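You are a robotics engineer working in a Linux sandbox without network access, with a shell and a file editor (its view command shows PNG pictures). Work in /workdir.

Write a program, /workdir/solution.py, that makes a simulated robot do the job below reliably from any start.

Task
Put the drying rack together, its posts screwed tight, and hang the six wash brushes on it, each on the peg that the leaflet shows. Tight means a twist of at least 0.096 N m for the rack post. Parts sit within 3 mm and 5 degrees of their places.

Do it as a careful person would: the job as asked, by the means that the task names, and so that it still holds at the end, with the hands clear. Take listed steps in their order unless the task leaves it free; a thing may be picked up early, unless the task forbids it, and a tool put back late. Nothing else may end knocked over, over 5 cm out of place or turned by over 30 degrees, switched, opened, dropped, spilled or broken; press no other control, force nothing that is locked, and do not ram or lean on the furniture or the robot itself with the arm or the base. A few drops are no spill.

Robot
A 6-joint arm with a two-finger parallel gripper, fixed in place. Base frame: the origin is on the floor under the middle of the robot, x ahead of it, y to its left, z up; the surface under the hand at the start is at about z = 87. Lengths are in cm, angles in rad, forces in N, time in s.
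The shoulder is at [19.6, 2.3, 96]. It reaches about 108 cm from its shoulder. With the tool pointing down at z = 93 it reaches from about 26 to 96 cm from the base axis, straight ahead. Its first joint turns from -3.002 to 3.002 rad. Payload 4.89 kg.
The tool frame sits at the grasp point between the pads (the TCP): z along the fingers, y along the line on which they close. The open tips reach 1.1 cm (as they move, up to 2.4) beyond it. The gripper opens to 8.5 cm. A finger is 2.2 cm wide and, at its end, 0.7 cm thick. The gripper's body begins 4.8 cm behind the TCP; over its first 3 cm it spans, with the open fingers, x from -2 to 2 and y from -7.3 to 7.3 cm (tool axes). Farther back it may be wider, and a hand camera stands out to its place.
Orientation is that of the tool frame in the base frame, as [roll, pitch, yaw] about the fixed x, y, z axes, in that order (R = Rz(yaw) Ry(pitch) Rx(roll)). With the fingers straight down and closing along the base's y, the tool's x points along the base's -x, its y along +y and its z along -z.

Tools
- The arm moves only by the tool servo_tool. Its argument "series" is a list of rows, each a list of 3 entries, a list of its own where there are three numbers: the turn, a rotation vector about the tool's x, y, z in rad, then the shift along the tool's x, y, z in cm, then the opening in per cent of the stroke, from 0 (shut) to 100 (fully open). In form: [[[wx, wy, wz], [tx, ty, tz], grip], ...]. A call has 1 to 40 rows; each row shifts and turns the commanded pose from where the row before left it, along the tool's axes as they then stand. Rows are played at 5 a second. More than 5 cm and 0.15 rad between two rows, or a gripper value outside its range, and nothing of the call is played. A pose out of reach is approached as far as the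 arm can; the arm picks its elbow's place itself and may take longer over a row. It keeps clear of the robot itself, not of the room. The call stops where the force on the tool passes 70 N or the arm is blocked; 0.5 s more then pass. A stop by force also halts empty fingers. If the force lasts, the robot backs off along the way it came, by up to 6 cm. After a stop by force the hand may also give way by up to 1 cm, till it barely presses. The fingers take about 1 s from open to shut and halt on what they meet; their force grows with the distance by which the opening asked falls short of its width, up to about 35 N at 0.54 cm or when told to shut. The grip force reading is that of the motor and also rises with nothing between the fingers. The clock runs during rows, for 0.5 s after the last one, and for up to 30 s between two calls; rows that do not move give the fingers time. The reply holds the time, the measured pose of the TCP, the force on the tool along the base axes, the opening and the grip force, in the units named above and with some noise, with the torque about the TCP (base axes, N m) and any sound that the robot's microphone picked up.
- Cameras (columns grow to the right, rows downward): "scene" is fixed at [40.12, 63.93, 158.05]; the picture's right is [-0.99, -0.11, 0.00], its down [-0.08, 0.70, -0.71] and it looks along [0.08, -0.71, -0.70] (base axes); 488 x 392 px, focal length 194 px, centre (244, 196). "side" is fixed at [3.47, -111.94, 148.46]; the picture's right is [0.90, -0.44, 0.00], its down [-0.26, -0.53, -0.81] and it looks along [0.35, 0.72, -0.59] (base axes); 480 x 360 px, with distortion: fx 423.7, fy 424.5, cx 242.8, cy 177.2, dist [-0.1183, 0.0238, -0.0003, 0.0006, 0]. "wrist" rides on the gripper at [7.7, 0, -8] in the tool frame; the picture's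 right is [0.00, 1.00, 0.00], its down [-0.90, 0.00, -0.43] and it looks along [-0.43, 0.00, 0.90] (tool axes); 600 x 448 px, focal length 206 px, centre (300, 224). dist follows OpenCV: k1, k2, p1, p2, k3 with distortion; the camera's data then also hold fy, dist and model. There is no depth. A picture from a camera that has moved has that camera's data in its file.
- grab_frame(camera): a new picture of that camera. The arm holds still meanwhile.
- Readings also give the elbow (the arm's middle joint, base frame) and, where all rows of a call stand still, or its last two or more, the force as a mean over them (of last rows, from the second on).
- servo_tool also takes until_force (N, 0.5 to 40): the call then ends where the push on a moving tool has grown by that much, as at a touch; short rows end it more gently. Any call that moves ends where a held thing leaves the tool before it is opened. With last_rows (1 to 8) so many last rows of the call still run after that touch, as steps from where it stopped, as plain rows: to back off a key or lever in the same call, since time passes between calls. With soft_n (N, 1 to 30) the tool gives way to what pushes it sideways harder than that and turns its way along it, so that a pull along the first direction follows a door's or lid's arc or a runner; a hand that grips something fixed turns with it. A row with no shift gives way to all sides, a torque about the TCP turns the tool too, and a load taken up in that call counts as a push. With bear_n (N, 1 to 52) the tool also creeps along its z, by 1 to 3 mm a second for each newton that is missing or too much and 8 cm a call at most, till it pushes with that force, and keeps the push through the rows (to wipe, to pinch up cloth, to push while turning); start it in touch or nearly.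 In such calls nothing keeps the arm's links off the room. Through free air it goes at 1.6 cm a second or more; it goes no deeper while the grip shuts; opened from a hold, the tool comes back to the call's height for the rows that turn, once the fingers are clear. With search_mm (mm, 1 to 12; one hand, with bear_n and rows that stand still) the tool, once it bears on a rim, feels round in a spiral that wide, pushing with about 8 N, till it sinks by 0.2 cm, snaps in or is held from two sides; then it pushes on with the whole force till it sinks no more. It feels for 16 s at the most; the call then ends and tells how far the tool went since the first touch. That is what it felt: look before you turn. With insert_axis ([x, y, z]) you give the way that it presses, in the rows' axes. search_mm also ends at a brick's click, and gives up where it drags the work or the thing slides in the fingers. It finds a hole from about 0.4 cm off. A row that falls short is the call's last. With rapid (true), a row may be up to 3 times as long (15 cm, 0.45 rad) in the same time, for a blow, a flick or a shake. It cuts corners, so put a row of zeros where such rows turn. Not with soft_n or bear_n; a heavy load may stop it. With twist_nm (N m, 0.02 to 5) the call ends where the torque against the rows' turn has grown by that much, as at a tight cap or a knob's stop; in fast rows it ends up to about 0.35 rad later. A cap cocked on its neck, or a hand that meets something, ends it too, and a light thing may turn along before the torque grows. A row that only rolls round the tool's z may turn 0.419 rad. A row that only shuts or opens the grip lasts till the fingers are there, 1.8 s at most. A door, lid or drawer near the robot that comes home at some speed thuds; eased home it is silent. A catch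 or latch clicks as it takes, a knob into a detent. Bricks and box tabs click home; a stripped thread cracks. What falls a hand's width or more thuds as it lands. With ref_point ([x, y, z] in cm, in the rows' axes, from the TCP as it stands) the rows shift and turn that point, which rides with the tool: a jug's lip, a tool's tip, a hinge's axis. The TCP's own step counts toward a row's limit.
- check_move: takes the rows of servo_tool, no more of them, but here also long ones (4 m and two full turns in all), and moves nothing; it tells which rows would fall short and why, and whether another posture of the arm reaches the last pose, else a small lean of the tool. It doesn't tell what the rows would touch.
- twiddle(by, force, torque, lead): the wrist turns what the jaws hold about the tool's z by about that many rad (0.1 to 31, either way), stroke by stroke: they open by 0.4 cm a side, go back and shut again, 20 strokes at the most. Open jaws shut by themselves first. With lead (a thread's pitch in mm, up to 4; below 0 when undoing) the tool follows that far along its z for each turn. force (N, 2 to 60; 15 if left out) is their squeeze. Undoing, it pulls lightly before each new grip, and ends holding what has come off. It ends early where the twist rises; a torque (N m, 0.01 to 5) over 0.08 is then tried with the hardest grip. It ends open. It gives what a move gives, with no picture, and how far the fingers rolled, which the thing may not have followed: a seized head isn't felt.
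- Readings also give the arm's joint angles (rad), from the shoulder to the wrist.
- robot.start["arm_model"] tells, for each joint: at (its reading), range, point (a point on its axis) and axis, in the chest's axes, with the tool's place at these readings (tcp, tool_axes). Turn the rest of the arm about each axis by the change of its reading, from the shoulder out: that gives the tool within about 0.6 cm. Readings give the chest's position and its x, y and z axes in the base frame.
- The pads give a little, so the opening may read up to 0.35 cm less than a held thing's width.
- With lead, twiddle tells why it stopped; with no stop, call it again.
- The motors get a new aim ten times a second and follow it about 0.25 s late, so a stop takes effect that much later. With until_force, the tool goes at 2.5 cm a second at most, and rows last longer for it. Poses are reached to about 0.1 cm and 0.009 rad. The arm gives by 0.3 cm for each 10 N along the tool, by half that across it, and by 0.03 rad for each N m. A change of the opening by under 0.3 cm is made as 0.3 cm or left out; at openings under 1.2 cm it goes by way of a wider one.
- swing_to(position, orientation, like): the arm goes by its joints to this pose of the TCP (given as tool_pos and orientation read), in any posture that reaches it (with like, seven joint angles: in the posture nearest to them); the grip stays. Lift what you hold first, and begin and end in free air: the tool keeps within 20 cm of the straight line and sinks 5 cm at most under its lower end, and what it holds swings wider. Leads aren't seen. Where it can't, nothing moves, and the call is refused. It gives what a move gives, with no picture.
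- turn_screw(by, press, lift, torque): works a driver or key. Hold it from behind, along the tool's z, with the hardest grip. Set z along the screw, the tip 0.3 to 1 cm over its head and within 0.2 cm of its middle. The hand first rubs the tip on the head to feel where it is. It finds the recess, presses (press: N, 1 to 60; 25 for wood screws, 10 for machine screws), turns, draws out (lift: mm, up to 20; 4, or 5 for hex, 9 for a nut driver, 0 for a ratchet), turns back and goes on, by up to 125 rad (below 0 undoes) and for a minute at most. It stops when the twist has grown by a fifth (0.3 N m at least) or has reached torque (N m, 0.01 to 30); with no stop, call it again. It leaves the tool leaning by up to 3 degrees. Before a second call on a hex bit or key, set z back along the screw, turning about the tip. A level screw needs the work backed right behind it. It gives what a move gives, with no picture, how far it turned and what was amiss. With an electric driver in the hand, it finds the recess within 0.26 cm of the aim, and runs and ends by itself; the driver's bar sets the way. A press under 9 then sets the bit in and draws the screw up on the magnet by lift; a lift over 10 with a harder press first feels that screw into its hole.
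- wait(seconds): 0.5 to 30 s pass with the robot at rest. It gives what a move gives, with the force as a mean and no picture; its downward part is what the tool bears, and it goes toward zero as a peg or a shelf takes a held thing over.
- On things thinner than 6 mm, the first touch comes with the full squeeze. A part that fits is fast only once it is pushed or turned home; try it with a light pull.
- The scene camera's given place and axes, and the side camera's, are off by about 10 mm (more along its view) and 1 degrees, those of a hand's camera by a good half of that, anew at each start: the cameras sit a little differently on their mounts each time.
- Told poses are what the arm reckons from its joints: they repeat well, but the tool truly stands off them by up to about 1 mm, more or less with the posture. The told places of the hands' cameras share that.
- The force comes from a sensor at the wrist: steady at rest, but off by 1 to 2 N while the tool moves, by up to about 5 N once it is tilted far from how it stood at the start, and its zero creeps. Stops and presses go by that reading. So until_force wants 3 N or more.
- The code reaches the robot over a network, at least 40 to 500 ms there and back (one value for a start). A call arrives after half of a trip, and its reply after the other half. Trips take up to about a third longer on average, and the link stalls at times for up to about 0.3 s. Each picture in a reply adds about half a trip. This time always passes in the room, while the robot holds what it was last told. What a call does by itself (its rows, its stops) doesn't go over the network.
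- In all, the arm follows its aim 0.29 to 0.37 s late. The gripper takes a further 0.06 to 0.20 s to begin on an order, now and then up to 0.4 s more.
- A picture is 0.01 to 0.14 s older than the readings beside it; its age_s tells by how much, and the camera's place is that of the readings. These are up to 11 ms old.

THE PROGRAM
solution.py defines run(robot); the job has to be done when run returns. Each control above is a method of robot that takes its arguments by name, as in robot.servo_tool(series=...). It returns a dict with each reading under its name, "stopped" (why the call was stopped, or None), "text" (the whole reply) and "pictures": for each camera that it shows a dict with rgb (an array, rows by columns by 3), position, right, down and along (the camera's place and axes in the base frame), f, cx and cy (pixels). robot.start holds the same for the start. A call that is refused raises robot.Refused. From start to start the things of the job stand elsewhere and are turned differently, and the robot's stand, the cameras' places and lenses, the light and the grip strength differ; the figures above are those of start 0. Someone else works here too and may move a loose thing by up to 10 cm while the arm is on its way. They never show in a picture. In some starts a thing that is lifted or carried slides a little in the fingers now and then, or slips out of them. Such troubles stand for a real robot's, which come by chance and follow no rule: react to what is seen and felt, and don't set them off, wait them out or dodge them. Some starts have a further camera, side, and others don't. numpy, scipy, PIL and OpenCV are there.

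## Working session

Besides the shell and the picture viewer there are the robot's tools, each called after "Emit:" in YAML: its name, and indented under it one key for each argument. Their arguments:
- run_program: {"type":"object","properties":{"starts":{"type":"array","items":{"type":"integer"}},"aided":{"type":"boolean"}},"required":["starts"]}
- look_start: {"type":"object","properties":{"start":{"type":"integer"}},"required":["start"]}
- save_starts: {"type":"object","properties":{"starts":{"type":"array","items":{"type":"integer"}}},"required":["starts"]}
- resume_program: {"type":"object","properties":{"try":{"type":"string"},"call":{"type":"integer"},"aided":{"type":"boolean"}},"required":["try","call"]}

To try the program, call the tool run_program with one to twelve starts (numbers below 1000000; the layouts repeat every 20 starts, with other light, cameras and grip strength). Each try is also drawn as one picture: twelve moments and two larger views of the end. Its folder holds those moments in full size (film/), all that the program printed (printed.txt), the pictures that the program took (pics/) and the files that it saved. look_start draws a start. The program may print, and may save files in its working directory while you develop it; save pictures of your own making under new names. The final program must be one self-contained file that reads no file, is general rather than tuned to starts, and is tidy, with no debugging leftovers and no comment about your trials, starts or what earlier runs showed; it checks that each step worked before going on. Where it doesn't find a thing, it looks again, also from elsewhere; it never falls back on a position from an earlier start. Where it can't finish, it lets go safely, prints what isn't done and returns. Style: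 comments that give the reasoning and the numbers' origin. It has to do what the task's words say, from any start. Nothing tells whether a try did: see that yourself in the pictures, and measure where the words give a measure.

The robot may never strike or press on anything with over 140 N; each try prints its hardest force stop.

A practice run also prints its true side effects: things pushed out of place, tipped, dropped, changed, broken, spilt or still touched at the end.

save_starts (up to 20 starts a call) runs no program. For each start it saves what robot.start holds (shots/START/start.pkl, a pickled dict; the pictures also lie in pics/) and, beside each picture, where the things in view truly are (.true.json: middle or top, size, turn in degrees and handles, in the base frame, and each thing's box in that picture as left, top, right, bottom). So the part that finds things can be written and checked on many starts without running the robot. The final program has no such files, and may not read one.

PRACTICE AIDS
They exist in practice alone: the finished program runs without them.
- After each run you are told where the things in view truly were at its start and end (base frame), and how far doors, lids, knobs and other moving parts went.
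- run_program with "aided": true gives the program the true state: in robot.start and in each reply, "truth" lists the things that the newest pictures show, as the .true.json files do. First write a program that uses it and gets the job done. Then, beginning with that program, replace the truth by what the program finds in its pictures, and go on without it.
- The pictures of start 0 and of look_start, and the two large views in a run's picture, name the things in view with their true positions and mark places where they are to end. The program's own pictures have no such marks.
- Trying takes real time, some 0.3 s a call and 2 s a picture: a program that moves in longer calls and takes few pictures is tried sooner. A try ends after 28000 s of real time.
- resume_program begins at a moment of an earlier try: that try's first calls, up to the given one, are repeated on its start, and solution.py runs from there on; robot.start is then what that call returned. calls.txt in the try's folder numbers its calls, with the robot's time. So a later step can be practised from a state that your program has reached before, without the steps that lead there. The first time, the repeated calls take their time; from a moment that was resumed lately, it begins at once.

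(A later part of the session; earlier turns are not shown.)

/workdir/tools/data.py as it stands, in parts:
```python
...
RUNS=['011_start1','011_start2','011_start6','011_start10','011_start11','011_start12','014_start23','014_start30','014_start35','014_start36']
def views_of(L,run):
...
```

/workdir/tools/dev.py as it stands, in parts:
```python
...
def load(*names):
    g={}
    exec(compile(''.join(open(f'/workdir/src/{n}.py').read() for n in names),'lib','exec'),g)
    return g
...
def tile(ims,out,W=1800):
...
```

```bash
cd /workdir; cat src/c_vision.py src/c_search.py
```

```text
# ---------------------------------------------------------------------------------------------
# Seeing: the parts' edges are fitted to pictures of the wrist camera.
# ---------------------------------------------------------------------------------------------
class View:
    """One picture of the wrist camera, with where the hand was and how wide it stood."""

    def __init__(self, picture, hand, width, lens):
        rgb = np.asarray(picture["rgb"])
        self.f = float(picture["f"])
        self.centre = np.array([picture["cx"], picture["cy"]], float) - 0.5  # pixel middles
        if picture.get("dist") is not None:
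            fy = picture.get("fy", self.f)
            given = np.array([[self.f, 0, self.centre[0]], [0, fy, self.centre[1]], [0, 0, 1]])
            square = np.array([[self.f, 0, self.centre[0]], [0, self.f, self.centre[1]], [0, 0, 1]])
            rgb = cv2.undistort(rgb, given, np.asarray(picture["dist"], float), None, square)
        self.rgb = rgb.astype(np.float32)
        self.hand, self.width = hand, width
        self.lens = lens

    @property
    def camera(self):
        return self.hand @ self.lens.mount

    def pixels(self, points):
        q = apply(inv(self.camera), points)
        return self.f * q[..., :2] / np.maximum(q[..., 2:], 0.3) + self.centre

    def sample(self, uv, image=None):
        uv = np.clip(uv, -1e4, 1e4).astype(np.float32)
        return cv2.remap(self.rgb if image is None else image, uv[..., 0], uv[..., 1],
                         cv2.INTER_LINEAR, borderMode=cv2.BORDER_CONSTANT)

    def free(self):
        """Where the picture shows the room and not the gripper or its own border."""
        key = self.lens.mount.tobytes()
        if getattr(self, "_key", None) != key:
            mask = np.zeros(self.rgb.shape[:2], np.uint8)
            for corners in gripper_blocks(self.width):
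                uv = np.clip(self.pixels(apply(self.hand, corners)), -4000, 4000)
                cv2.fillConvexPoly(mask, cv2.convexHull(np.round(uv).astype(np.int32)), 1)
            mask[[0, -1], :] = mask[:, [0, -1]] = 1
            grow = 2 * self.lens.doubt_px + 1
            self._free = 1 - cv2.dilate(mask, np.ones((grow, grow), np.uint8))
            self._key = key
        return self._free

    def shows(self, points):
        ahead = apply(inv(self.camera), points)[..., 2] > 1.0
        return ahead & (self.colours(points, self.free()) > 0)

    def colours(self, points, image=None):
        uv = self.pixels(points)
        return self.sample(uv, image) if uv.ndim == 3 else self.sample(uv[None], image)[0]


class Lens:
    """The wrist camera's place on the hand: as told at first, then as calibrated."""

    def __init__(self, mount):
        self.mount = mount
        self.doubt_px = 22  # 1 cm at the fingers' distance, until the camera is calibrated


def told_camera(picture):
    axes = np.array([picture["right"], picture["down"], picture["along"]], float).T
    return pose(picture["position"], Rotation.from_matrix(axes).as_matrix())


def box(xs, ys, zs):
    return np.array(list(itertools.product(xs, ys, zs)), float)


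def tip_reach(width):
    """How far the finger tips stand beyond the TCP: they swing on 5.7 cm links."""
    return -3.25 + np.sqrt(5.65 ** 2 - min(max(width / 2 - 0.6, -0.6), 3.7) ** 2)


def gripper_blocks(width):
    """Convex blocks, in the tool's axes, that cover what the camera sees of the gripper."""
    half, tip = width / 2, tip_reach(width)
    blocks = [np.vstack([box((-1.9, 1.9), (-1.7, 1.7), (-5.2,)), box((-2.0, 2.6), (-3.2, 3.2), (-6.3,)),
                         box((-2.0, 3.7), (-3.7, 3.7), (-9.0,))])]
    for side in (1, -1):
        flip = np.array([1, side, 1])
        pad = box((-1.1, 1.1), (half, half + 0.75), (tip - 3.8, tip))
        back = np.vstack([box((-0.8, 0.8), (half + 0.5, half + 1.25), (tip - 0.8,)),
                          box((-1.3, 1.3), (half + 0.3, half + 2.2), (tip - 3.8,))])
        knuckle = box((-1.5, 1.5), (half + 0.1, half + 3.0), (tip - 5.2, tip - 3.7))
        links = np.vstack([box((-1.9, 1.9), (half + 0.1, half + 3.0), (tip - 4.9,)),
                           box((-1.9, 1.9), (0.6, 7.0), (-8.5,))])
        blocks += [block * flip for block in (pad, back, knuckle, links)]
    return blocks


class Edges:
    """Points along a part's edges, in its own axes.

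    Each has its place, the edge's direction, and the outward normals of the two faces that meet
    there. The second normal is as long as its face is wide. A point with a radius lies on the
    axis of a round piece and stands for that piece's outline, whichever way it is seen.
    """

    def __init__(self, *tables):
        self.table = np.vstack(tables)
        self.place, self.way, self.top, self.side = (self.table[:, i:i + 3] for i in (0, 3, 6, 9))
        self.radius = self.table[:, 12]

    def where(self, keep):
        return Edges(self.table[keep])


def outline(corners, z, up=1, side=0.0, closed=True, pitch=0.2):
    """Edge points of a counter-clockwise outline on a face at height z that looks up or down."""
    corners = np.asarray(corners, float)
    if closed:
        corners = np.vstack([corners, corners[:1]])
    run = np.r_[0, np.cumsum(norm(np.diff(corners, axis=0), axis=1))]
    count = max(int(round(run[-1] / pitch)), 1)
    at = (np.arange(count) + 0.5) * run[-1] / count
    piece = np.searchsorted(run, at) - 1
    way = unit(corners[piece + 1] - corners[piece])
    table = np.zeros((count, 13))
    table[:, :2] = corners[piece] + way * (at - run[piece])[:, None]
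    table[:, 2], table[:, 3:5], table[:, 8] = z, way, up
    table[:, 9], table[:, 10] = way[:, 1] * side, -way[:, 0] * side
    return table


def prism(corners, low, high, **options):
    return np.vstack([outline(corners, high, 1, high - low, **options),
                      outline(corners, low, -1, high - low, **options)])


def rod(start, end, radius, end_radius=None, pitch=0.2):
    start, end = np.asarray(start, float), np.asarray(end, float)
    count = max(int(round(norm(end - start) / pitch)), 1)
    at = (np.arange(count) + 0.5) / count
    table = np.zeros((count, 13))
    table[:, :3] = start + at[:, None] * (end - start)
    table[:, 3:6] = unit(end - start)
    table[:, 12] = radius + at * ((radius if end_radius is None else end_radius) - radius)
    other = table.copy()
    other[:, 12] *= -1
    return np.vstack([table, other])


def moved(T, table):
    out = table.copy()
    out[:, :3] = apply(T, table[:, :3])
    for i in (3, 6, 9):
        out[:, i:i + 3] = table[:, i:i + 3] @ T[:3, :3].T
    return out


def arc(x, y, radius, start=0.0, end=2 * np.pi, count=24):
    angles = np.linspace(start, end, count + 1)
    return np.c_[x + radius * np.cos(angles), y + radius * np.sin(angles)]


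def circle(x, y, radius):
    return arc(x, y, radius)[:-1]


def oblong(length, width, radius=0.0, x=0.0, y=0.0):
    return np.vstack([arc(x + i * (length / 2 - radius), y + j * (width / 2 - radius), radius,
                          k * np.pi / 2, (k + 1) * np.pi / 2, 6 if radius else 0)
                      for k, (i, j) in enumerate(((1, 1), (-1, 1), (-1, -1), (1, -1)))])


PROFILE_STEP = 0.5  # pixels between samples across an edge


class Trace:
    """A part's visible edges as one view would show them, and the contrast found across them."""

    def __init__(self, edges, T, view, reach):
        eye = apply(inv(T), view.camera[:3, 3])
        sight = eye - edges.place
        distance = norm(sight, axis=1)
        across = np.cross(edges.way, unit(sight))
        slant = norm(across, axis=1)
        ratio = np.clip(edges.radius / np.maximum(distance * slant, 1e-6), -1, 1)
        toward = np.cross(unit(across), edges.way)
        points = edges.place + edges.radius[:, None] * (
            unit(across) * np.sqrt(1 - ratio ** 2)[:, None] + toward * ratio[:, None])
        top_seen = (sight * edges.top).sum(1) > 0.1 * distance
        side_px = view.f * (sight * edges.side).sum(1) / distance ** 2
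        # Two edges under 2 px apart blur into one, which lies on neither of them.
        crease = np.where(top_seen, (side_px < 0.4) | (side_px > 2.0), side_px > 2.0)
        seen = np.where(edges.radius != 0, slant > 0.25, crease & (slant > 0.1))
        self.seen = seen & view.shows(apply(T, points))
        self.count = int(self.seen.sum())
        if not self.count:
            return
        points, way = points[self.seen], edges.way[self.seen]
        self.uv = view.pixels(apply(T, points))
        along = unit(view.pixels(apply(T, points + 0.01 * way)) - self.uv)
        self.normal = np.c_[along[:, 1], -along[:, 0]]

        # Pixels across the edge for each step of the part, and for each step of the camera.
        to_camera = inv(view.camera) @ T
        q = apply(to_camera, points)
        slope = view.f / q[:, 2:] * np.c_[self.normal, -(self.normal * q[:, :2]).sum(1) / q[:, 2]]
        self.by_camera = -np.c_[slope, np.cross(q, slope)]
        slope = slope @ to_camera[:3, :3]
        self.by_part = np.c_[slope, np.cross(points, slope)]

        self.half = int(np.ceil(reach / PROFILE_STEP)) + 2
        offsets = np.arange(-self.half, self.half + 1) * PROFILE_STEP
        line = self.uv[:, None] + offsets[None, :, None] * self.normal[:, None]
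        colour = sum(view.sample(line + k * along[:, None]) for k in (-1, 0, 1)) / 3
        change = gaussian_filter1d(colour, 1.2, axis=1, order=1, mode="nearest") / PROFILE_STEP
        # Shadows change brightness alone, so a change of hue counts for more.
        grey = change.mean(2, keepdims=True)
        self.slope = norm(grey + 2.0 * (change - grey), axis=2) / np.sqrt(3)
        light = gaussian_filter1d(colour.mean(2), 5.0, axis=1, mode="nearest")
        contrast = self.slope / (light + 25.0)
        usable = view.sample(line, view.free()) > 0
        self.strength = usable * contrast ** 2 / (contrast ** 2 + 0.03 ** 2)
        self.peak = np.zeros_like(usable)
        self.peak[:, 1:-1] = ((self.slope[:, 1:-1] >= self.slope[:, :-2])
                              & (self.slope[:, 1:-1] > self.slope[:, 2:]))

    def nearest(self, spread):
        """For each point the offset in pixels of the likeliest edge, and that edge's strength."""
        offsets = np.arange(-self.half, self.half + 1) * PROFILE_STEP
        merit = self.peak * self.strength * np.sqrt(self.slope) * np.exp(-0.5 * (offsets / spread) ** 2)
        best = np.clip(merit.argmax(1), 1, len(offsets) - 2)
        rows = np.arange(self.count)
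        before, at, after = (self.slope[rows, best + k] for k in (-1, 0, 1))
        fine = np.clip(0.5 * (before - after) / np.minimum(before - 2 * at + after, -1e-6), -1, 1)
        return offsets[best] + fine * PROFILE_STEP, self.strength[rows, best] * self.peak[rows, best]

    def merit(self, steps, blur):
        """How much edge the points would lie on after each of these steps of the part."""
        ridge = maximum_filter1d(self.peak * self.strength, 1 + 2 * int(blur / PROFILE_STEP / 2), axis=1)
        ridge = gaussian_filter1d(ridge, max(blur / PROFILE_STEP / 2, 1.0), axis=1)
        index = np.rint(steps @ self.by_part.T / PROFILE_STEP).astype(int) + self.half
        return ridge[np.arange(self.count), np.clip(index, 0, 2 * self.half)].sum(1)


def traces(edges, T, views, reach):
    found = (Trace(edges, T, view, reach) for view in views)
    return [trace for trace in found if trace.count]


def weights(offset, strength, spread):
    return strength / (1 + (offset / (0.5 * spread)) ** 2) ** 2


class Fit:
    """A part's pose, the share of its visible edges found there, and how many were in view."""

    def __init__(self, T, support=0.0, count=0):
        self.T, self.support, self.count = T, support, count


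def fit(edges, T, views, doubt):
    """Fit a part to views. `doubt` is how far off T may be, in each of the part's six freedoms."""
    doubt = np.asarray(doubt, float)
    start, random = T, np.random.default_rng(0)
    # A random search, narrowing, gets past neighbouring edges that would trap a descent.
    for scale in (1.0, 0.4, 0.15):
        probe = traces(edges, T, views, 1.0)
        if not probe:
            return Fit(start)
        swing = np.percentile(np.concatenate([norm(t.by_part * doubt, axis=1) for t in probe]), 80) * scale
        if swing < 0.5:
            break
        steps = random.uniform(-1, 1, (1500, 6)) * doubt * scale
        steps[0] = 0
        merit = sum(t.merit(steps, 0.2 * swing) for t in traces(edges, T, views, min(2 * swing + 2, 60)))
        T = T @ nudge(steps[np.argmax(merit)])
    for spread in (1.5, 1.0, 1.0, 0.7, 0.7):
        stiff = np.diag(1 / np.maximum(doubt, 1e-5) ** 2)
        normal, right = stiff.copy(), -stiff @ step_between(start, T)
        for trace in traces(edges, T, views, 3.0):
            offset, strength = trace.nearest(spread)
            w = weights(offset, strength, spread) / 0.5 ** 2
            normal += trace.by_part.T @ (trace.by_part * w[:, None])
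            right += trace.by_part.T @ (w * offset)
        T = T @ nudge(np.linalg.solve(normal, right))
    return rate(edges, T, views)


def rate(edges, T, views):
    found = [trace.nearest(0.7) for trace in traces(edges, T, views, 3.0)]
    if not found:
        return Fit(T)
    offset, strength = (np.concatenate(column) for column in zip(*found))
    return Fit(T, float(np.mean(strength * np.exp(-0.5 * (offset / 0.6) ** 2))), len(offset))


def edge_field(rgb):
    """For each pixel how sure an edge is (0 to 1) and, as an angle doubled, which way it faces."""
    smooth = cv2.GaussianBlur(rgb, (0, 0), 0.7)
    light = cv2.GaussianBlur(rgb.mean(2), (0, 0), 2.5) + 25.0
    change = (cv2.Sobel(smooth, -1, 1, 0) + 1j * cv2.Sobel(smooth, -1, 0, 1)) / 8
    grey = change.mean(2, keepdims=True)
    doubled = ((grey + 2.0 * (change - grey)) ** 2).mean(2) / light ** 2
    return doubled / (np.abs(doubled) + 0.035 ** 2)


def peaks(score, size, count):
    """The indices of the highest local maxima, best first."""
    found = np.argwhere((score == maximum_filter(score, size, mode="wrap")) & (score > 0.05))
    return found[np.argsort(-score[tuple(found.T)])[:count]]


def grid(centre, half, pitch, z):
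    ticks = np.arange(-half, half, pitch)
    x, y = np.meshgrid(centre[0] + ticks, centre[1] + ticks)
    return np.dstack([x, y, np.full_like(x, z)])


def search_lying(part, lying, views, centre, half, count):
    """Likely poses of a part that rests as `lying` has it, but anywhere and turned any way.

    The views are redrawn as a plan at the height of the part's upper edges, and the part's
    drawing, edges and paint, is slid and turned over that plan.
    """
    pitch = 0.2  # cm: about one pixel, from the height of the survey
    table = moved(lying, part.edges.table)
    place, way, radius = table[:, :3], table[:, 3:6], table[:, 12]
    place = place + radius[:, None] * unit(np.cross(way, Z))
    upper = (np.abs(way[:, 2]) < 0.5) & ((radius != 0) | (table[:, 8] > 0.5))
    place, way = place[upper], way[upper]
    middle = np.r_[(place.min(0) + place.max(0))[:2] / 2, 0]
    paint = apply(lying, part.paint) - middle
    place = place - middle

    places = grid(centre, half, pitch, place[:, 2].mean())
    plan, cover = np.zeros(places.shape, np.float32), np.zeros(places.shape[:2], np.float32)
    for view in views:
        rgb = view.colours(places)
        shown = cv2.erode(view.shows(places).astype(np.uint8), np.ones((5, 5), np.uint8))
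        field = edge_field(rgb)
        plan += shown[..., None] * np.dstack([field.real, field.imag, part.likeness(rgb / view.wood)])
        cover += shown
    plan /= np.maximum(cover, 1)[..., None]

    reach = int(norm(place[:, :2], axis=1).max() / pitch) + 2
    plan = cv2.copyMakeBorder(plan, reach, reach, reach, reach, cv2.BORDER_CONSTANT)
    span = np.pi if part.even else 2 * np.pi
    yaws = np.linspace(0, span, int(span * reach / 2.5), endpoint=False)
    scores = np.zeros((len(yaws), *cover.shape), np.float32)
    for k, yaw in enumerate(yaws):
        drawing = np.zeros((2 * reach + 1, 2 * reach + 1, 3), np.float32)
        facing = -np.exp(2j * (np.arctan2(way[:, 1], way[:, 0]) + yaw)) / len(place)
        for points, layer, value in ((place, 0, facing.real), (place, 1, facing.imag), (paint, 2, 0.5 / len(paint))):
            cell = np.rint(apply(spin(Z, yaw), points) / pitch).astype(int) + reach
            np.add.at(drawing, (cell[:, 1], cell[:, 0], layer), value)
        scores[k] = cv2.matchTemplate(plan, drawing, cv2.TM_CCORR)
    return [level(*places[row, column, :2], 0, yaws[k]) @ pose(-middle) @ lying
            for k, row, column in peaks(scores, (9, 15, 15), count)]


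def search_standing(radius, low, high, views, centre, half, count):
    """Likely places of an upright rod: where both its flanks lie on edges in all the views."""
    places = grid(centre, half, 0.25, 0.0)
    total, cover = np.zeros(places.shape[:2]), np.zeros(places.shape[:2])
    for view in views:
        field = edge_field(view.rgb)
        field = np.dstack([field.real, field.imag, view.free()]).astype(np.float32)
        flank = radius * unit(np.cross(places - view.camera[:3, 3], Z))
        for side in (-1, 1):
            ends = [view.pixels(places + side * flank + z * Z) for z in (low, high)]
            run = (ends[1] - ends[0]) @ (1, 1j)
            facing = -np.conj(run / np.maximum(np.abs(run), 20)) ** 2
            for z in np.linspace(low, high, 8):
                seen = view.colours(places + side * flank + z * Z, field)
                total += seen[..., 2] * ((seen[..., 0] + 1j * seen[..., 1]) * facing).real
                cover += seen[..., 2]
    score = total / np.maximum(cover, 0.7 * 16 * len(views))
    return [places[row, column, :2] for row, column in peaks(score, 9, count)]
```

```bash
cd /workdir; cat src/d_parts.py src/e_room.py src/x_exp.py; cat tools/data.py tools/dev.py
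```

```text
# ---------------------------------------------------------------------------------------------
# The parts. Sizes were measured in close pictures of them, in cm.
# ---------------------------------------------------------------------------------------------
# Base: origin under its middle, x to the right as seen from the front, y toward the studs.
BASE_TOP, STUD_TOP = 1.95, 3.2
STUDS = ((-7.6, 2.4), (7.6, 2.4))
RECESSES = ((-5.8, -1.7), (5.8, -1.7))
RECESS_FLOOR = 1.25
BASE_RIM = prism(oblong(24.4, 9.8, 0.62), 0, BASE_TOP, pitch=0.3)
RECESS_RIMS = [outline(oblong(11.16, 4.14, 0, x, y)[::-1], BASE_TOP, side=0.8, pitch=0.3) for x, y in RECESSES]
STUD_RODS = [rod((x, y, BASE_TOP + 0.1), (x, y, STUD_TOP - 0.2), 0.22, pitch=0.1) for x, y in STUDS]

# Dish: origin under its middle, x along it.
DISH_TOP, DISH_WIDTH = 1.66, 4.0
DISH = np.vstack([outline(oblong(10.96, 3.96, 0.5), DISH_TOP, side=1.4),
                  outline(oblong(10.5, 3.5, 0.28)[::-1], DISH_TOP, side=1.4)])

# Post: origin in the middle of its foot, z up to the brass pin.
POST_SHOULDER, POST_TOP, POST_WIDTH = 16.9, 18.8, 2.0
POST = np.vstack([rod((0, 0, 0.2), (0, 0, POST_SHOULDER - 0.2), 0.99),
                  outline(circle(0, 0, 0.95), POST_SHOULDER, side=3, pitch=0.15),
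                  outline(circle(0, 0, 0.97), 0, -1, side=3, pitch=0.15),
                  rod((0, 0, POST_SHOULDER + 0.2), (0, 0, POST_TOP - 0.4), 0.38, pitch=0.1),
                  outline(circle(0, 0, 0.24), POST_TOP, side=1, pitch=0.1)])

# Holder: a slab with two pins, on which the posts stand at first.
HOLDER_TOP = 1.2
HOLDER_PINS = (-3.2, 3.2)
HOLDER = prism(oblong(12.0, 5.6), 0, HOLDER_TOP)

# Rail: origin under the middle of the bar, x along it, the pegs pointing to -y.
RAIL_TOP, RAIL_WIDTH, PEG_HEIGHT, PEG_LENGTH = 1.6, 2.4, 0.8, 3.1
PEGS = [(k - 2.5) * 3.79 for k in range(6)]
PEG = np.vstack([rod((0, 0, 0.3), (0, 0, 2.5), 0.19), rod((0, 0, 2.75), (0, 0, 3.07), 0.29, 0.12, pitch=0.1),
                 outline(circle(0, 0, 0.29), 2.73, side=0.5, pitch=0.12)])
RAIL_BAR = prism(oblong(23.0, RAIL_WIDTH), 0, RAIL_TOP)
RAIL_HOLES = np.vstack([outline(circle(x, 0, 0.46), RAIL_TOP, pitch=0.1) for x, _ in STUDS])
RAIL_PEGS = [moved(shift(x, -RAIL_WIDTH / 2, PEG_HEIGHT) @ spin(X, np.pi / 2), PEG) for x in PEGS]
RAIL = np.vstack([RAIL_BAR, RAIL_HOLES] + RAIL_PEGS)

# Brush: origin in the middle of its eye, x from the bristles to the eye, z through the flat side.
BRUSH_HALF, EYE_RADIUS, HANDLE_WIDTH = 0.31, 0.48, 1.37
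BRUSH_SIZES = {"red": (3.4, 15.1), "yellow": (3.0, 14.7), "green": (2.6, 14.3),
               "blue": (2.2, 13.9), "white": (1.8, 13.5), "black": (1.4, 13.1)}


def handle_outline(colour):
    width, length = BRUSH_SIZES[colour]
    ferrule = 5.52 - length
    half = np.array([(ferrule, width / 2), (ferrule + 0.55, width / 2), (ferrule + 2.05, 0.63),
                     (-4.5, 0.685), (-2.05, 0.59), (-0.52, 0.72)])
    return np.vstack([half * (1, -1), arc(0, 0, 0.89, -2.2, 2.2)[1:-1], half[::-1]])


def brush_edges(colour):
    width, length = BRUSH_SIZES[colour]
    end, half = 0.94 - length, width / 2
    bristles = [(end + 2.7, half - 0.04), (end, half - 0.09), (end, 0.09 - half), (end + 2.7, 0.04 - half)]
    return np.vstack([prism(handle_outline(colour), -BRUSH_HALF, BRUSH_HALF, closed=False, pitch=0.15),
                      outline(circle(0, 0, EYE_RADIUS), BRUSH_HALF, pitch=0.08),
                      outline(bristles, 0.26, side=0.5, closed=False)]
                     + [outline([(end + x, -half), (end + x, half)], BRUSH_HALF, closed=False) for x in (2.73, 4.59)])


# ---------------------------------------------------------------------------------------------
# Keeping clear: the arm is a set of spheres, what stands about is a set of boxes.
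# ---------------------------------------------------------------------------------------------
def block(low, high, T=np.eye(4)):
    """A box between two corners in T's axes, as its middle's pose and its half sizes."""
    low, high = np.array(low, float), np.array(high, float)
    return T @ pose((low + high) / 2), (high - low) / 2


# The robot's own camera mast and its head, triangulated in pictures of the scene camera.
MAST = [block((-11.7, -18.9, 80), (-7.7, -14.9, 160)), block((-12, -22, 149), (5, -6, 162))]


def hand_spheres(width):
    """Rows of x, y, z and radius, in the tool's axes: fingers, links, body and camera."""
    half, tip = width / 2, tip_reach(width)
    finger = [(x, half + 0.4, tip - back, 0.42) for x in (-0.75, 0, 0.75) for back in (0.35, 1.2)]
    finger += [(0, half + 1.0, tip - 2.6, 1.2), (0, half + 1.5, tip - 4.5, 1.8),
               (0, half / 2 + 3.0, -4.6, 2.2), (0, 4.3, -7.0, 2.5)]
    body = [(0, 0, -7.6, 3.0), (0, 0, -11.0, 4.2), (0, 0, -15.0, 4.2), (0, 0, -19.0, 4.5),
            (8.3, 0, -9.3, 2.9), (5.0, 0, -11.5, 2.2)]
    return np.vstack([finger, np.multiply(finger, (1, -1, 1, 1)), body])


def frame_points(blocks, T):
    """Spheres of no size along the boxes' long edges, moved by T: they stand for a held part."""
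    points = []
    for middle, half in blocks:
        ticks = [np.linspace(-h, h, 2 + int(2 * h / 1.2) if h == half.max() else 2) for h in half]
        points.append(apply(T @ middle, box(*ticks)))
    return np.c_[np.vstack(points), np.zeros(sum(map(len, points)))]


class Room:
    """Gaps between the arm, with what it holds, and a set of boxes."""

    MARGIN = 1.2  # cm: rows cut corners, and the boxes' places are known only so well

    def __init__(self, arm, blocks, load=None, width=None):
        self.arm = arm
        blocks = blocks + MAST
        self.into = np.array([inv(middle) for middle, _ in blocks])
        self.half = np.array([half for _, half in blocks])
        self.hand = hand_spheres(arm.width if width is None else width)
        if load is not None:
            self.hand = np.vstack([self.hand, load])

    def gaps(self, T):
        """The gap to each box and the joint angles; None for a pose that the arm can't take."""
        q = self.arm.chain.joints(T)
        if self.arm.chain.spare(q) < 0.03 or abs(np.sin(q[4])) < 0.15:
            return None, None
        spheres = np.vstack([np.c_[apply(T, self.hand[:, :3]), self.hand[:, 3]], self.arm.chain.spheres(T, q)])
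        out = np.abs(spheres[:, :3] @ self.into[:, :3, :3].transpose(0, 2, 1)
                     + self.into[:, None, :3, 3]) - self.half[:, None]
        distance = norm(np.maximum(out, 0), axis=2) + np.minimum(out.max(2), 0)
        return (distance - spheres[:, 3]).min(1), q

    def gap(self, *poses):
        """The least gap at these poses; far below zero if one of them is out of reach."""
        found = [self.gaps(T)[0] for T in poses]
        return min(-100.0 if gaps is None else gaps.min() for gaps in found)

    def passes(self, start, goal, least):
        last = self.arm.chain.joints(start)
        for T in self.arm.way(start, goal, stride=1.5, swing=0.1):
            gaps, q = self.gaps(T)
            if gaps is None or (gaps < least).any() or (last is not None and np.abs(q - last).max() > 0.6):
                return False
            last = q
        return True

    def path(self, start, goal, heights, stations=()):
        """The shortest clear way: straight, or backing off, rising and passing by a station."""
        here, there = self.gaps(start)[0], self.gaps(goal)[0]
        if there is None:
            return None
        # The hand may leave, or come to, a box that is nearer than the margin, but no nearer.
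        least = np.minimum(self.MARGIN, there if here is None else np.minimum(here, there)) - 0.15

        def raised(T, z):
            return pose((T[0, 3], T[1, 3], max(T[2, 3], z)), T[:3, :3])

        ways = []
        for z, back, fore in itertools.product([0, *heights], (0, 6), (0, 6)):
            leave, come = start @ shift(z=-back), goal @ shift(z=-fore)
            a, b = raised(leave, z), raised(come, z)
            middles = [[], [pose(a[:3, 3], b[:3, :3])], [pose(b[:3, 3], a[:3, :3])]]
            for x, y in stations:
                spot = (x, y, max(a[2, 3], b[2, 3]))
                middles.append([pose(spot, a[:3, :3]), pose(spot, b[:3, :3])])
            ways += [[start, leave, a, *middle, b, come, goal] for middle in middles]
        ways = [[start] + [b for a, b in zip(way, way[1:]) if not np.allclose(a, b)] for way in ways]
        ways.sort(key=lambda way: sum(apart(a, b) + 2.0 for a, b in zip(way, way[1:])))
        known = {}

        def clear(a, b):
            key = a.tobytes() + b.tobytes()
            if key not in known:
                known[key] = self.passes(a, b, least)
            return known[key]

        return next((way[1:] or [goal] for way in ways if all(map(clear, way, way[1:]))), None)


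def hand_turn(side, tilt=0.0):
    """Fingers down with the camera toward the heading `side`, then tipped toward the camera."""
    return spin(Z, side) @ spin(Y, -tilt) @ DOWN


def gaze(mount, target, turn, distance):
    """The tool's pose that shows the target 15 degrees over the picture's middle, off the fingers."""
    sight = apply(mount, distance * np.array([0, -np.sin(0.26), np.cos(0.26)]))
    return pose(np.asarray(target) - turn[:3, :3] @ sight, turn[:3, :3])

import pickle
np.set_printoptions(precision=3,suppress=True,linewidth=200)
SHOTS=[]
def say(a,tag=''):
    r=a.reply
    print(tag,'t',r['time'],'p',a.T[:3,3],'F',a.force,'M',r['ft_torque'],'w',a.width,r['finger_force'],(a.stopped or '')[:200].replace('; the commanded pose now lies on the row\'s line, as far along as the tool got',''),[ (k,v) for k,v in r.items() if not k.startswith('stopped') and k not in ('stopped','text','pictures','truth','time','tool_pos','orientation','contact_force','ft_torque','grip_width','finger_force','joint angles','elbow','chest position','chest axes',"joints allow a turn about the tool's z of")])
def shot(a,tag,cam='wrist'):
    d=a.robot.grab_frame(camera=cam)
    SHOTS.append(dict(tag=tag,p=a.T[:3,3].copy(),R=a.T[:3,:3].copy(),pic=d['pictures'][cam],truth=d.get('truth'),gw=a.width))
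    pickle.dump(SHOTS,open('shots.pkl','wb'))
    return d
def truth(d,*names):
    for t in d.get('truth') or []:
        if any(n in t['name'] for n in names): print('   truth',t['name'],t.get('centre'),t.get('yaw'),t.get('tilt'),t.get('foot_top_z'))
def up(T,dz): return shift(0,0,dz)@T
from dev import *
import json
RUNS=['011_start1','011_start2','011_start6','011_start10','011_start11','011_start12','014_start23','014_start30','014_start35','014_start36']
def views_of(L,run):
    S=pickle.load(open('/workdir/runs/'+run+'/shots.pkl','rb'))
    s=S[0]; told=np.linalg.inv(L['pose'](s['p'],s['R']))@L['told_camera'](s['pic'])
    lens=L['Lens'](told); V=[]; th={}
    for s in S:
        H=L['pose'](s['p'],(L['told_camera'](s['pic'])@np.linalg.inv(told))[:3,:3])
        v=L['View'](s['pic'],H,s['gw'],lens); v.tag=s['tag']; V.append(v)
        for t in s['truth'] or []: th[(t['name'],tuple(t['centre']))]=t
    return V,lens,list(th.values())
SZ={"red": (3.4, 15.1), "yellow": (3.0, 14.7), "green": (2.6, 14.3),"blue": (2.2, 13.9), "white": (1.8, 13.5), "black": (1.4, 13.1)}
def true_poses(L,th):
    level,shift=L['level'],L['shift']; out={}
    for t in th:
        n=t['name']; c=t['centre']; y=np.radians(t.get('yaw',0))
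        def add(k,T): out.setdefault(k,[]).append(T)
        if n=='drying rack base': add('base',level(*c[:2],87,y))
        if n=='drip dish': add('dish',level(*c[:2],87,y))
        if n=='peg rail': add('rail',level(*c[:2],87,y)@shift(0,1.55,0))
        if n=='post holder': add('holder',level(*c[:2],87,y))
        if n=='brush rest': add('rest',level(*c[:2],87,y))
        if n=='rack post': add('post',level(*c[:2],88.2,0))
        if 'wash' in n: k=n.split()[0]; add(k,level(*c[:2],88.55,y+np.pi/2)@shift(SZ[k][1]/2-.94))
    return out
import pickle,cv2,numpy as np,sys,glob
np.set_printoptions(precision=3,suppress=True,linewidth=200)
def load(*names):
    g={}
    exec(compile(''.join(open(f'/workdir/src/{n}.py').read() for n in names),'lib','exec'),g)
    return g
def old_views(L,run,mode='mix'):
    S=[s for s in pickle.load(open(run+'/shots.pkl','rb'))]
    W=[s for s in S if s['pic']['rgb'].shape[1]==600]
    M=[np.linalg.inv(L['pose'](s['p'],s['R']))@L['told_camera'](s['pic']) for s in W]
    st=np.array([L['step_between'](M[0],m) for m in M])
    lens=L['Lens'](M[0]@L['nudge'](np.median(st,0))); lens.mount[:3,3]=[7.7,0,-8]
    V=[]
    for s in S:
        H=L['pose'](s['p'],s['R']); C=L['told_camera'](s['pic'])@np.linalg.inv(lens.mount)
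        if mode=='mix': H[:3,:3]=C[:3,:3]
        if mode=='cam': H=C; H[:3,3]-=[-0.012,0.081,-0.01]
        v=L['View'](s['pic'],H,8.5 if s['gw'] is None else s['gw'],lens) if s['pic']['rgb'].shape[1]==600 else None
        if v: v.tag=s['tag']
        V.append(v)
    return V,lens,st
def draw(L,view,items,k=3,crop=True,pad=15,mask=False,label=None,gamma=1):
    im=cv2.resize(np.clip(255*(view.rgb[:,:,::-1]/255)**gamma,0,255).astype(np.uint8),None,fx=k,fy=k,interpolation=cv2.INTER_CUBIC)
    allp=[]
    for e,T in items:
        t=L['Trace'](e,T,view,3)
        if not t.count: continue
        o,s=t.nearest(0.7); allp.append(t.uv)
        for p,oo,ss in zip(t.uv,o,s):
            good=abs(oo)<0.6 and ss>0.3
            cv2.circle(im,tuple(np.rint(((p+0.5)*k-0.5)*8).astype(int)),6,(0,255,0) if good else (255,0,255),-1,cv2.LINE_AA,3)
    if mask:
        m=cv2.resize(view.free(),None,fx=k,fy=k,interpolation=cv2.INTER_NEAREST)
        im[cv2.morphologyEx(m,cv2.MORPH_GRADIENT,np.ones((2,2),np.uint8))>0]=(255,255,0)
    if crop and allp:
        p=np.vstack(allp); a=np.maximum(p.min(0)-pad,0).astype(int)*k; b=(p.max(0)+pad).astype(int)*k
        im=im[a[1]:b[1],a[0]:b[0]].copy()
    if label: cv2.putText(im,label,(5,18),0,.55,(0,255,255),2)
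    return im
def tile(ims,out,W=1800):
    rows=[[]];w=0
    for i in ims:
        if w+i.shape[1]>W and rows[-1]: rows.append([]);w=0
        rows[-1].append(i[:,:W]);w+=i.shape[1]
    R=[]
    for r in rows:
        H=max(i.shape[0] for i in r); r=np.hstack([cv2.copyMakeBorder(i,0,H-i.shape[0],0,0,0) for i in r]); R.append(r)
    W=max(r.shape[1] for r in R)
    cv2.imwrite(out,np.vstack([cv2.copyMakeBorder(r,0,2,0,W-r.shape[1],0) for r in R]))
```

```bash
cd /workdir; cat src/y3.py; echo ------; cat src/y4.py; echo ------; cat src/y6.py; echo -----; cat tools/model.py | head -80; ls shots | head -30; ls shots/0
```

```text
def run(robot):
    a=Arm(robot)
    B=level(46.425,-61.922,87.03,np.radians(-89.15))
    for i in range(3):
        r=a.adopt(robot.twiddle(by=12,force=25,torque=0.14,lead=1.0)); say(a,'tw'); truth(shot(a,'twiddled'),'post')
        if a.stopped: break
    a.fingers(4.5); a.go(up(a.aim,8))
    # rail
    R=level(29.299,-60.847,87.03,np.radians(-86.23))
    hold=shift(0,0,0.3+2.35)@DOWN
    G=R@hold
    a.fingers(4.0)
    a.go(up(G,24))
    for i in range(3):
        a.fingers(4.0); a.go(up(G,4)); shot(a,'over rail'); a.go(G,stride=.5); say(a,'at rail'); a.fingers(0); say(a,'rail grip')
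        try: a.go(up(G,4),stride=.5); break
        except Trouble as e: say(a,'slip'); truth(shot(a,'slip'),'rail')
    a.play([],settle=3); say(a,'lifted'); truth(shot(a,'rail held'),'rail')
    P=B@shift(0,2.4,BASE_TOP+POST_SHOULDER)@hold
    a.go(up(G,23)); a.go(up(P,4)); shot(a,'rail over'); a.go(up(P,2.4)); say(a,'over'); truth(shot(a,'rail over2'),'rail')
    a.feel(up(P,-.2),5,.1); say(a,'rail down'); print('   gap',a.T[2,3]-P[2,3]); truth(shot(a,'rail on'),'rail')
    a.feel(up(P,-.8),15,.05); say(a,'rail pushed'); print('   gap',a.T[2,3]-P[2,3]); truth(shot(a,'rail on'),'rail')
    a.feel(up(P,.5),4,.05); say(a,'rail pulled'); print('   gap',a.T[2,3]-P[2,3]); truth(shot(a,'rail pulled'),'rail')
    a.feel(up(P,-.8),12,.05); say(a,'rail pushed'); print('   gap',a.T[2,3]-P[2,3])
    a.fingers(4.0); a.go(up(P,6)); truth(shot(a,'rail put'),'rail','base','post')
------
def run(robot):
    a=Arm(robot)
    B=level(46.425,-61.922,87.03,np.radians(-89.15))
    R=B@shift(0,2.4,BASE_TOP+POST_SHOULDER)
    eyes=dict(red=(36.944,-35.482), yellow=(36.366,-23.18), green=(37.311,-43.673), blue=(36.55,-27.275), white=(37.119,-39.581), black=(36.742,-31.37))
    hold=shift(-4.5,0,-0.5)@spin(Y,np.radians(20))@DOWN@shift(0,0,-2.39)
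    hang=pose(turn=np.c_[Z,-X,-Y])
    a.fingers(2.8)
    first=True
    for k,(c,e) in enumerate(eyes.items()):
        T=level(*e,88.55,np.radians(2.67)); G=T@hold
        if first: a.go(pose((30,-40,116),G[:3,:3])); first=False
        a.go(up(G,10)); shot(a,'high '+c); a.go(up(G,3)); shot(a,'over '+c); a.go(G,stride=.5); say(a,'at'); a.fingers(0); say(a,'grip'); shot(a,'gripped')
        try: a.go(up(G,3),stride=.5)
        except Trouble as ex:
            say(a,'slip'); truth(shot(a,'slip'),c); a.fingers(2.8); continue
        truth(shot(a,'lifted'),c)
        def H(out,dz=0): return R@shift(PEGS[k],-1.2-out,0.8+dz)@hang@hold
        a.go(up(G,10),H(17),H(6)); say(a,'front'); truth(shot(a,'front'),c)
        a.go(H(4),stride=.5); truth(shot(a,'near'),c)
        a.feel(H(1.55),3,.2); say(a,'on'); truth(shot(a,'on'),c)
        a.go(H(1.55,-.22),stride=.1); say(a,'down'); 
        a.fingers(2.6); truth(shot(a,'open'),c)
        a.go(H(6,-.22),stride=1); truth(shot(a,'back'),c)
        a.go(H(17)); a.fingers(2.8)
        a.go(up(G,10))
    a.go(H(12,3)); truth(shot(a,'end'),'brush')
------
def run(robot):
    a=Arm(robot); st=robot.start
    SHOTS.append(dict(tag='start',p=a.T[:3,3].copy(),R=a.T[:3,:3].copy(),pic=st['pictures']['wrist'],truth=st.get('truth'),gw=a.width))
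    mount=inv(a.T)@told_camera(st['pictures']['wrist'])
    th={t['name']:t for t in st['truth']}
    b=th['drying rack base']; D=level(*b['centre'][:2],87,np.radians(b['yaw']))
    if apply(inv(D),th['peg rail']['centre'])[1]>0: D=D@spin(Z,np.pi)
    blocks=[block((-200,-30,-50),(200,40,3),D),block((-200,28,0),(200,60,100),D),block((-50,-12,0),(-18,30,21),D),
            block((-25,0,-20),(25,36,0),D@shift(0,6,0)@spin(X,np.radians(53)))]
    room=Room(a,blocks)
    
    foot=a.chain.foot; rel=D[:2,3]-foot[:2]; az=np.arctan2(rel[1],rel[0])
    for d in (0.5,0):
        T=pose((foot[0]+48*np.cos(az+d),foot[1]+48*np.sin(az+d),120),hand_turn(az+d+np.pi,-0.2)[:3,:3])
        if room.gap(T)<0: print('skip',d,room.gap(T)); continue
        a.go(*room.path(a.aim,T,(112,118))); shot(a,'sweep')
    h=heading(D); r=np.radians
    plan=[((-8,-8,0),-90,0,42,'survey'),((-24,-8,0),-90,0,40,'survey'),((-18,-8,0),180,0,40,'survey'),((0,-6,1),180,0,32,'cal'),((0,-6,1),-90,25,32,'cal'),((0,-6,1),-90,-20,32,'cal'),((0,-6,1),0,0,32,'cal'),((0,-6,1),60,0,32,'cal'),
      ((0,-4,1),0,0,18,'cal'),((0,-4,1),-90,0,18,'cal'),((0,-6,1),-90,25,18,'cal'),((0,-4,1),180,0,18,'cal'),((0,-20,1),180,0,18,'rail'),((-29,-15,1),-90,0,32,'brush')]
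    for tg,side,tilt,dist,tag in plan:
        T=gaze(mount,apply(D,tg),hand_turn(h+r(side),r(tilt)),dist)
        g=room.gap(T)
        if g<1: print('skip',tg,side,tilt,dist,g); continue
        p=room.path(a.aim,T,(100,112,122))
        if p is None: print('no path',tg,side,tilt,dist); continue
        a.go(*p); d=shot(a,tag)
        lf=[t for t in d['truth'] if 'leaflet' in t['name']]
        if lf: leaf=lf[0]
    print('leaflet',apply(inv(D),leaf['centre']),leaf['yaw']-np.degrees(h),leaf['size'],leaf['tilt'])
-----
from dev import *
import time
L=load('a_geom','c_vision'); globals().update(L)
mode=sys.argv[1]
V,lens,st=old_views(L,'runs/004_start0',mode); V=[v for v in V if v]
M0=lens.mount.copy()
lens.mount=M0@nudge(np.array([-0.0463,0.4548,-1.0,-0.0001,-0.0011,-0.0012])); lens.doubt_px=4
def seg(a,b,n): # fixed count
    return norm(np.subtract(a,b))/n
def fx(c,n):
    c=np.asarray(c,float); return norm(np.diff(np.vstack([c,c[:1]]),axis=0),axis=1).sum()/n
def base(p):
    o=oblong(p['L'],p['W'],p['r']); t=[prism(o,0,p['h'],pitch=fx(o,300))]
    for s in (1,-1):
        o=oblong(p['rl'],p['rw'],0,s*p['rx'],p['ry']); t.append(outline(o[::-1],p['h'],1,p['rd'],pitch=fx(o,120)))
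        t.append(rod((s*p['sx'],p['sy'],p['h']+.1),(s*p['sx'],p['sy'],2.9),p['sr'],pitch=(2.8-p['h'])/6))
    return Edges(*t)
def dish(p):
    o=oblong(p['L'],p['W'],p['r']); i=oblong(p['L']-2*p['t'],p['W']-2*p['t'],max(p['r']-p['t'],.1))
    return Edges(outline(o,p['h'],1,1.4,pitch=fx(o,140)),outline(i[::-1],p['h'],1,1.4,pitch=fx(i,130)))
def rail(p):
    o=oblong(p['L'],p['W']); t=[prism(o,0,p['h'],pitch=fx(o,250))]
    for s in (1,-1):
        c=circle(s*p['hx'],0,p['hr']); t.append(outline(c,p['h'],pitch=fx(c,24)))
    for k in range(6):
        x=(k-2.5)*p['pitch']; y=-1.2
        t+=[rod((x,y-.1,p['z0']),(x,y-2.5,p['z1']),p['pr'],pitch=.2)]
        R=shift(x,y,p['z1'])@spin(X,np.pi/2)
        t+=[moved(R,rod((0,0,p['k1']),(0,0,p['k2']),p['kr'],p['kr2'],pitch=(p['k2']-p['k1'])/3))]
        c=circle(0,0,p['kr2']); t+=[moved(R,outline(c,p['k2'],1,.3,pitch=fx(c,6)))]
    return Edges(*t)
def brush(p,w,l):
    e=-(l-0.9); f0=e+p['bl']; f1=f0+p['fl']
    a=np.arcsin(p['nw']/p['R'])
    half=[(f1,w/2),(f1+p['s0'],w/2),(f1+p['s1'],p['w1']),(p['xm'],p['w2']),(p['xn'],p['w3']),(-p['R']*np.cos(a),p['nw'])]
    h=np.array(half); o=np.vstack([h*[1,-1],arc(0,0,p['R'],-np.pi+a,np.pi-a)[1:-1],h[::-1]])
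    pit=norm(np.diff(o,axis=0),axis=1).sum()/130
    t=[prism(o,0,p['t'],closed=False,pitch=pit)]
    c=circle(0,0,p['r']); t.append(outline(c,p['t'],pitch=fx(c,24)))
    zt=p['t']/2+p['bt']/2
    o=[(f0,w/2+p['bw']),(e+p['e'],w/2+p['bw2']),(e+p['e'],-w/2-p['bw2']),(f0,-w/2-p['bw'])]
    t.append(outline(o,zt,1,p['bt'],closed=False,pitch=norm(np.diff(o,axis=0),axis=1).sum()/40))
    for x in (f0,f1): t.append(outline([(x,-w/2),(x,w/2)],p['t'],closed=False,pitch=w/10))
    return Edges(*t)
def post(p):
    t=[rod((0,0,2.5),(0,0,16.5),p['r'],pitch=.25)]
    c=circle(0,0,p['rt']); t.append(outline(c,p['h'],1,3,pitch=fx(c,30)))
    t.append(rod((0,0,17.3),(0,0,18.3),p['pr'],pitch=.2))
    c=circle(0,0,p['pt']); t.append(outline(c,p['H'],1,1,pitch=fx(c,12)))
    return Edges(*t)
def holder(p):
    o=oblong(p['L'],p['W'],p['r']); return Edges(prism(o,0,p['h'],pitch=fx(o,150)))
P=dict(base=dict(L=24.4,W=9.8,r=.8,h=1.8,rl=11.2,rw=4.2,rx=5.85,ry=-1.7,rd=.8,sx=7.6,sy=2.4,sr=.25),
 dish=dict(L=11,W=4,r=.5,t=.2,h=1.7),rail=dict(L=23,W=2.4,h=1.6,hx=7.6,hr=.47,pitch=3.75,z0=.8,z1=.8,pr=.18,k1=2.75,k2=3.1,kr=.28,kr2=.1),
 brush=dict(bl=2.75,fl=1.85,nw=.72,R=.9,s0=.6,s1=1.95,w1=.65,xm=-4.5,w2=.7,xn=-1.8,w3=.62,t=.65,r=.47,bt=.5,bw=0,bw2=-.05,e=0),
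 post=dict(r=.95,rt=.95,h=17.0,pr=.4,pt=.25,H=18.8),holder=dict(L=12,W=5.6,r=.1,h=2.3))
FIX={'base.rd','brush.nw'}
d=np.radians
def at(x,y,z,yaw,off=(0,0,0)): return level(x,y,z,d(yaw))@shift(*off)
O=[('base',base,at(46.4,-61.9,87,-89)),('dish',dish,at(36.7,-56.6,87,-89)),('dish',dish,at(36.4,-69.5,87,-88)),('rail',rail,at(27.7,-60.9,87,-86,(0,1.55,0))),
 ('post',post,at(47.8,-29.8,88.2,0)),('post',post,at(48.2,-36.2,88.2,0)),('holder',holder,at(48,-33,87,-86))]
for x,y,w,l in [(30.3,-35.8,3.4,15.1),(29.9,-23.5,3,14.7),(31.1,-44,2.6,14.3),(30.5,-27.6,2.2,13.9),(31.3,-39.8,1.8,13.5),(31.1,-31.6,1.4,13.1)]:
    O.append(('brush',lambda p,w=w,l=l:brush(p,w,l),at(x,y,88.2,3,(l/2-.9,0,0))))
O=[list(o) for o in O]
def near(T): return [v for v in V if apart(v.camera,T)<32]
t0=time.time()
for o in O:
    f=fit(o[1](P[o[0]]),o[2],near(o[2]),[.2,.2,0,0,0,.02]); o[2]=f.T; print(o[0],f.T[:3,3],np.degrees(heading(f.T)).round(2),round(f.support,2),f.count)
print(time.time()-t0)
names=[f'{k}.{n}' for k in P for n in P[k]]
dz=0
for it in range(7):
    n=6+1+3*len(O)+len(names)+6*len(V); H=np.zeros((n,n)); g=np.zeros(n); vo=n-6*len(V); rs=[]
    for k,o in enumerate(O):
        E=o[1](P[o[0]]); D={}
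        for nm in P[o[0]]:
            q=dict(P[o[0]]); q[nm]+=1e-3; D[nm]=(o[1](q).table-E.table)/1e-3
        for vi,v in enumerate(V):
            if apart(v.camera,o[2])>32: continue
            t=Trace(E,o[2],v,3)
0
1
10
11
12
13
14
15
16
17
18
19
2
3
4
5
6
7
8
9
pics
start.pkl
```

View /workdir/start0/pics/000_scene.png

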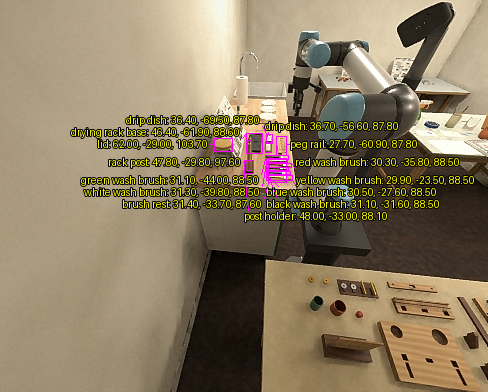

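View /workdir/start0/pics/000_wrist.png

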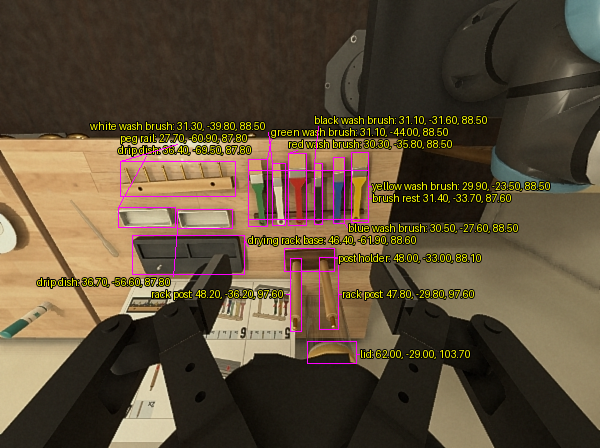

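```bash
cd /workdir/tools; cat > t7.py <<'E'
from data import *
L=load('a_geom','c_vision','d_parts')
ims=[]
for r in RUNS:
    V,lens,th=views_of(L,r)
    print(r,[v.tag for v in V])
    v=[v for v in V if v.tag=='survey'][0]
    ims.append(v.rgb[:330,:,::-1].astype(np.uint8).copy())
tile(ims[:9],'../my/s.png')
E
python3 t7.py; cd ..; python3 - <<'E'
import json,glob,numpy as np
for s in range(20):
    th={}
    for f in glob.glob(f'shots/{s}/pics/*.true.json'):
        j=json.load(open(f)); j=j if isinstance(j,list) else j.get('things',j)
        for t in j: th[t['name']]=t
    b=th['drying rack base']; c=np.array(b['centre'][:2])-[6,0]
    import pickle; st=pickle.load(open(f'shots/{s}/start.pkl','rb')); p=np.array(st['tool_pos'])
    print(s,'base r %.0f az %.0f yaw %.0f'%(np.hypot(*c),np.degrees(np.arctan2(c[1],c[0])),b['yaw']),'tcp r %.0f az %.0f z %.0f'%(np.hypot(p[0]-6,p[1]),np.degrees(np.arctan2(p[1],p[0]-6)),p[2]),st['orientation'],list(st['pictures']))
E
```

```text
011_start1 ['start', 'raised', 'sweep', 'sweep', 'survey', 'survey', 'survey', 'cal', 'cal', 'cal', 'cal', 'cal', 'cal', 'cal', 'cal', 'cal', 'rail', 'brush']
011_start2 ['start', 'raised', 'sweep', 'sweep', 'survey', 'survey', 'survey', 'cal', 'cal', 'cal', 'cal', 'cal', 'cal', 'cal', 'rail', 'brush']
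011_start6 ['start', 'raised', 'sweep', 'sweep', 'survey', 'survey', 'survey', 'cal', 'cal', 'cal', 'cal', 'cal', 'cal', 'cal', 'cal', 'rail', 'brush']
011_start10 ['start', 'raised', 'sweep', 'sweep', 'survey', 'survey', 'survey', 'cal', 'cal', 'cal', 'cal', 'cal', 'cal', 'rail', 'brush']
011_start11 ['start', 'raised', 'sweep', 'sweep', 'survey', 'survey', 'survey', 'cal', 'cal', 'cal', 'cal', 'cal', 'cal', 'cal', 'cal', 'rail', 'brush']
011_start12 ['start', 'raised', 'sweep', 'sweep', 'survey', 'survey', 'survey', 'cal', 'cal', 'cal', 'cal', 'cal', 'cal', 'cal', 'rail', 'brush']
014_start23 ['start', 'sweep', 'sweep', 'survey', 'survey', 'survey', 'cal', 'cal', 'cal', 'cal', 'cal', 'cal', 'cal', 'rail', 'brush']
014_start30 ['start', 'sweep', 'sweep', 'survey', 'survey', 'survey', 'cal', 'cal', 'cal', 'cal', 'cal', 'cal', 'rail', 'brush']
014_start35 ['start', 'sweep', 'sweep', 'survey', 'survey', 'survey', 'cal', 'cal', 'cal', 'cal', 'cal', 'cal', 'cal', 'rail', 'brush']
014_start36 ['start', 'sweep', 'sweep', 'survey', 'survey', 'survey', 'cal', 'cal', 'cal', 'rail', 'brush']
0 base r 74 az -57 yaw -89 tcp r 40 az -61 z 121 [-3.142, 0.0, 3.142] ['scene', 'wrist', 'side']
1 base r 66 az -56 yaw -89 tcp r 47 az -29 z 112 [-3.14, 0.0, -3.141] ['scene', 'wrist', 'side']
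2 base r 83 az -54 yaw -96 tcp r 40 az -50 z 118 [-3.141, 0.0, -3.141] ['scene', 'wrist', 'side']
3 base r 81 az -60 yaw -99 tcp r 45 az -58 z 120 [-3.141, 0.0, 3.14] ['scene', 'wrist', 'side']
4 base r 71 az -55 yaw -85 tcp r 52 az -48 z 119 [-3.141, 0.0, 3.141] ['scene', 'wrist', 'side']
5 base r 74 az -60 yaw 80 tcp r 47 az -90 z 114 [3.142, 0.0, 3.141] ['scene', 'wrist', 'side']
6 base r 77 az -50 yaw -92 tcp r 51 az -29 z 118 [-3.141, 0.002, -3.14] ['scene', 'wrist', 'side']
7 base r 80 az -57 yaw -91 tcp r 44 az -27 z 113 [-3.14, 0.0, 3.14] ['scene', 'wrist', 'side']
8 base r 69 az -51 yaw -91 tcp r 55 az -16 z 112 [-3.141, 0.0, -3.142] ['scene', 'wrist', 'side']
9 base r 70 az -65 yaw -134 tcp r 45 az -35 z 114 [-3.142, 0.0, -3.141] ['scene', 'wrist', 'side']
10 base r 78 az -22 yaw -92 tcp r 44 az -24 z 112 [3.142, 0.0, -3.141] ['scene', 'wrist', 'side']
11 base r 77 az -19 yaw 97 tcp r 50 az -18 z 112 [-3.142, 0.002, 3.14] ['scene', 'wrist', 'side']
12 base r 76 az -65 yaw -137 tcp r 53 az -59 z 119 [3.142, 0.002, -3.14] ['scene', 'wrist', 'side']
13 base r 66 az -51 yaw -91 tcp r 52 az -97 z 115 [-3.14, -0.002, 3.14] ['scene', 'wrist', 'side']
14 base r 77 az -58 yaw -85 tcp r 57 az -101 z 122 [3.141, 0.0, 3.14] ['scene', 'wrist', 'side']
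15 base r 74 az -60 yaw -77 tcp r 79 az -101 z 114 [3.14, 0.0, -3.14] ['scene', 'wrist', 'side']
16 base r 87 az -53 yaw 98 tcp r 53 az -64 z 114 [3.14, 0.0, 3.142] ['scene', 'wrist', 'side']
17 base r 71 az -73 yaw -144 tcp r 51 az -31 z 119 [-3.141, 0.0, -3.14] ['scene', 'wrist', 'side']
18 base r 72 az -54 yaw -87 tcp r 51 az -71 z 121 [-3.141, 0.0, 3.14] ['scene', 'wrist', 'side']
19 base r 73 az -53 yaw 91 tcp r 47 az -61 z 114 [-3.141, 0.0, -3.142] ['scene', 'wrist', 'side']
```

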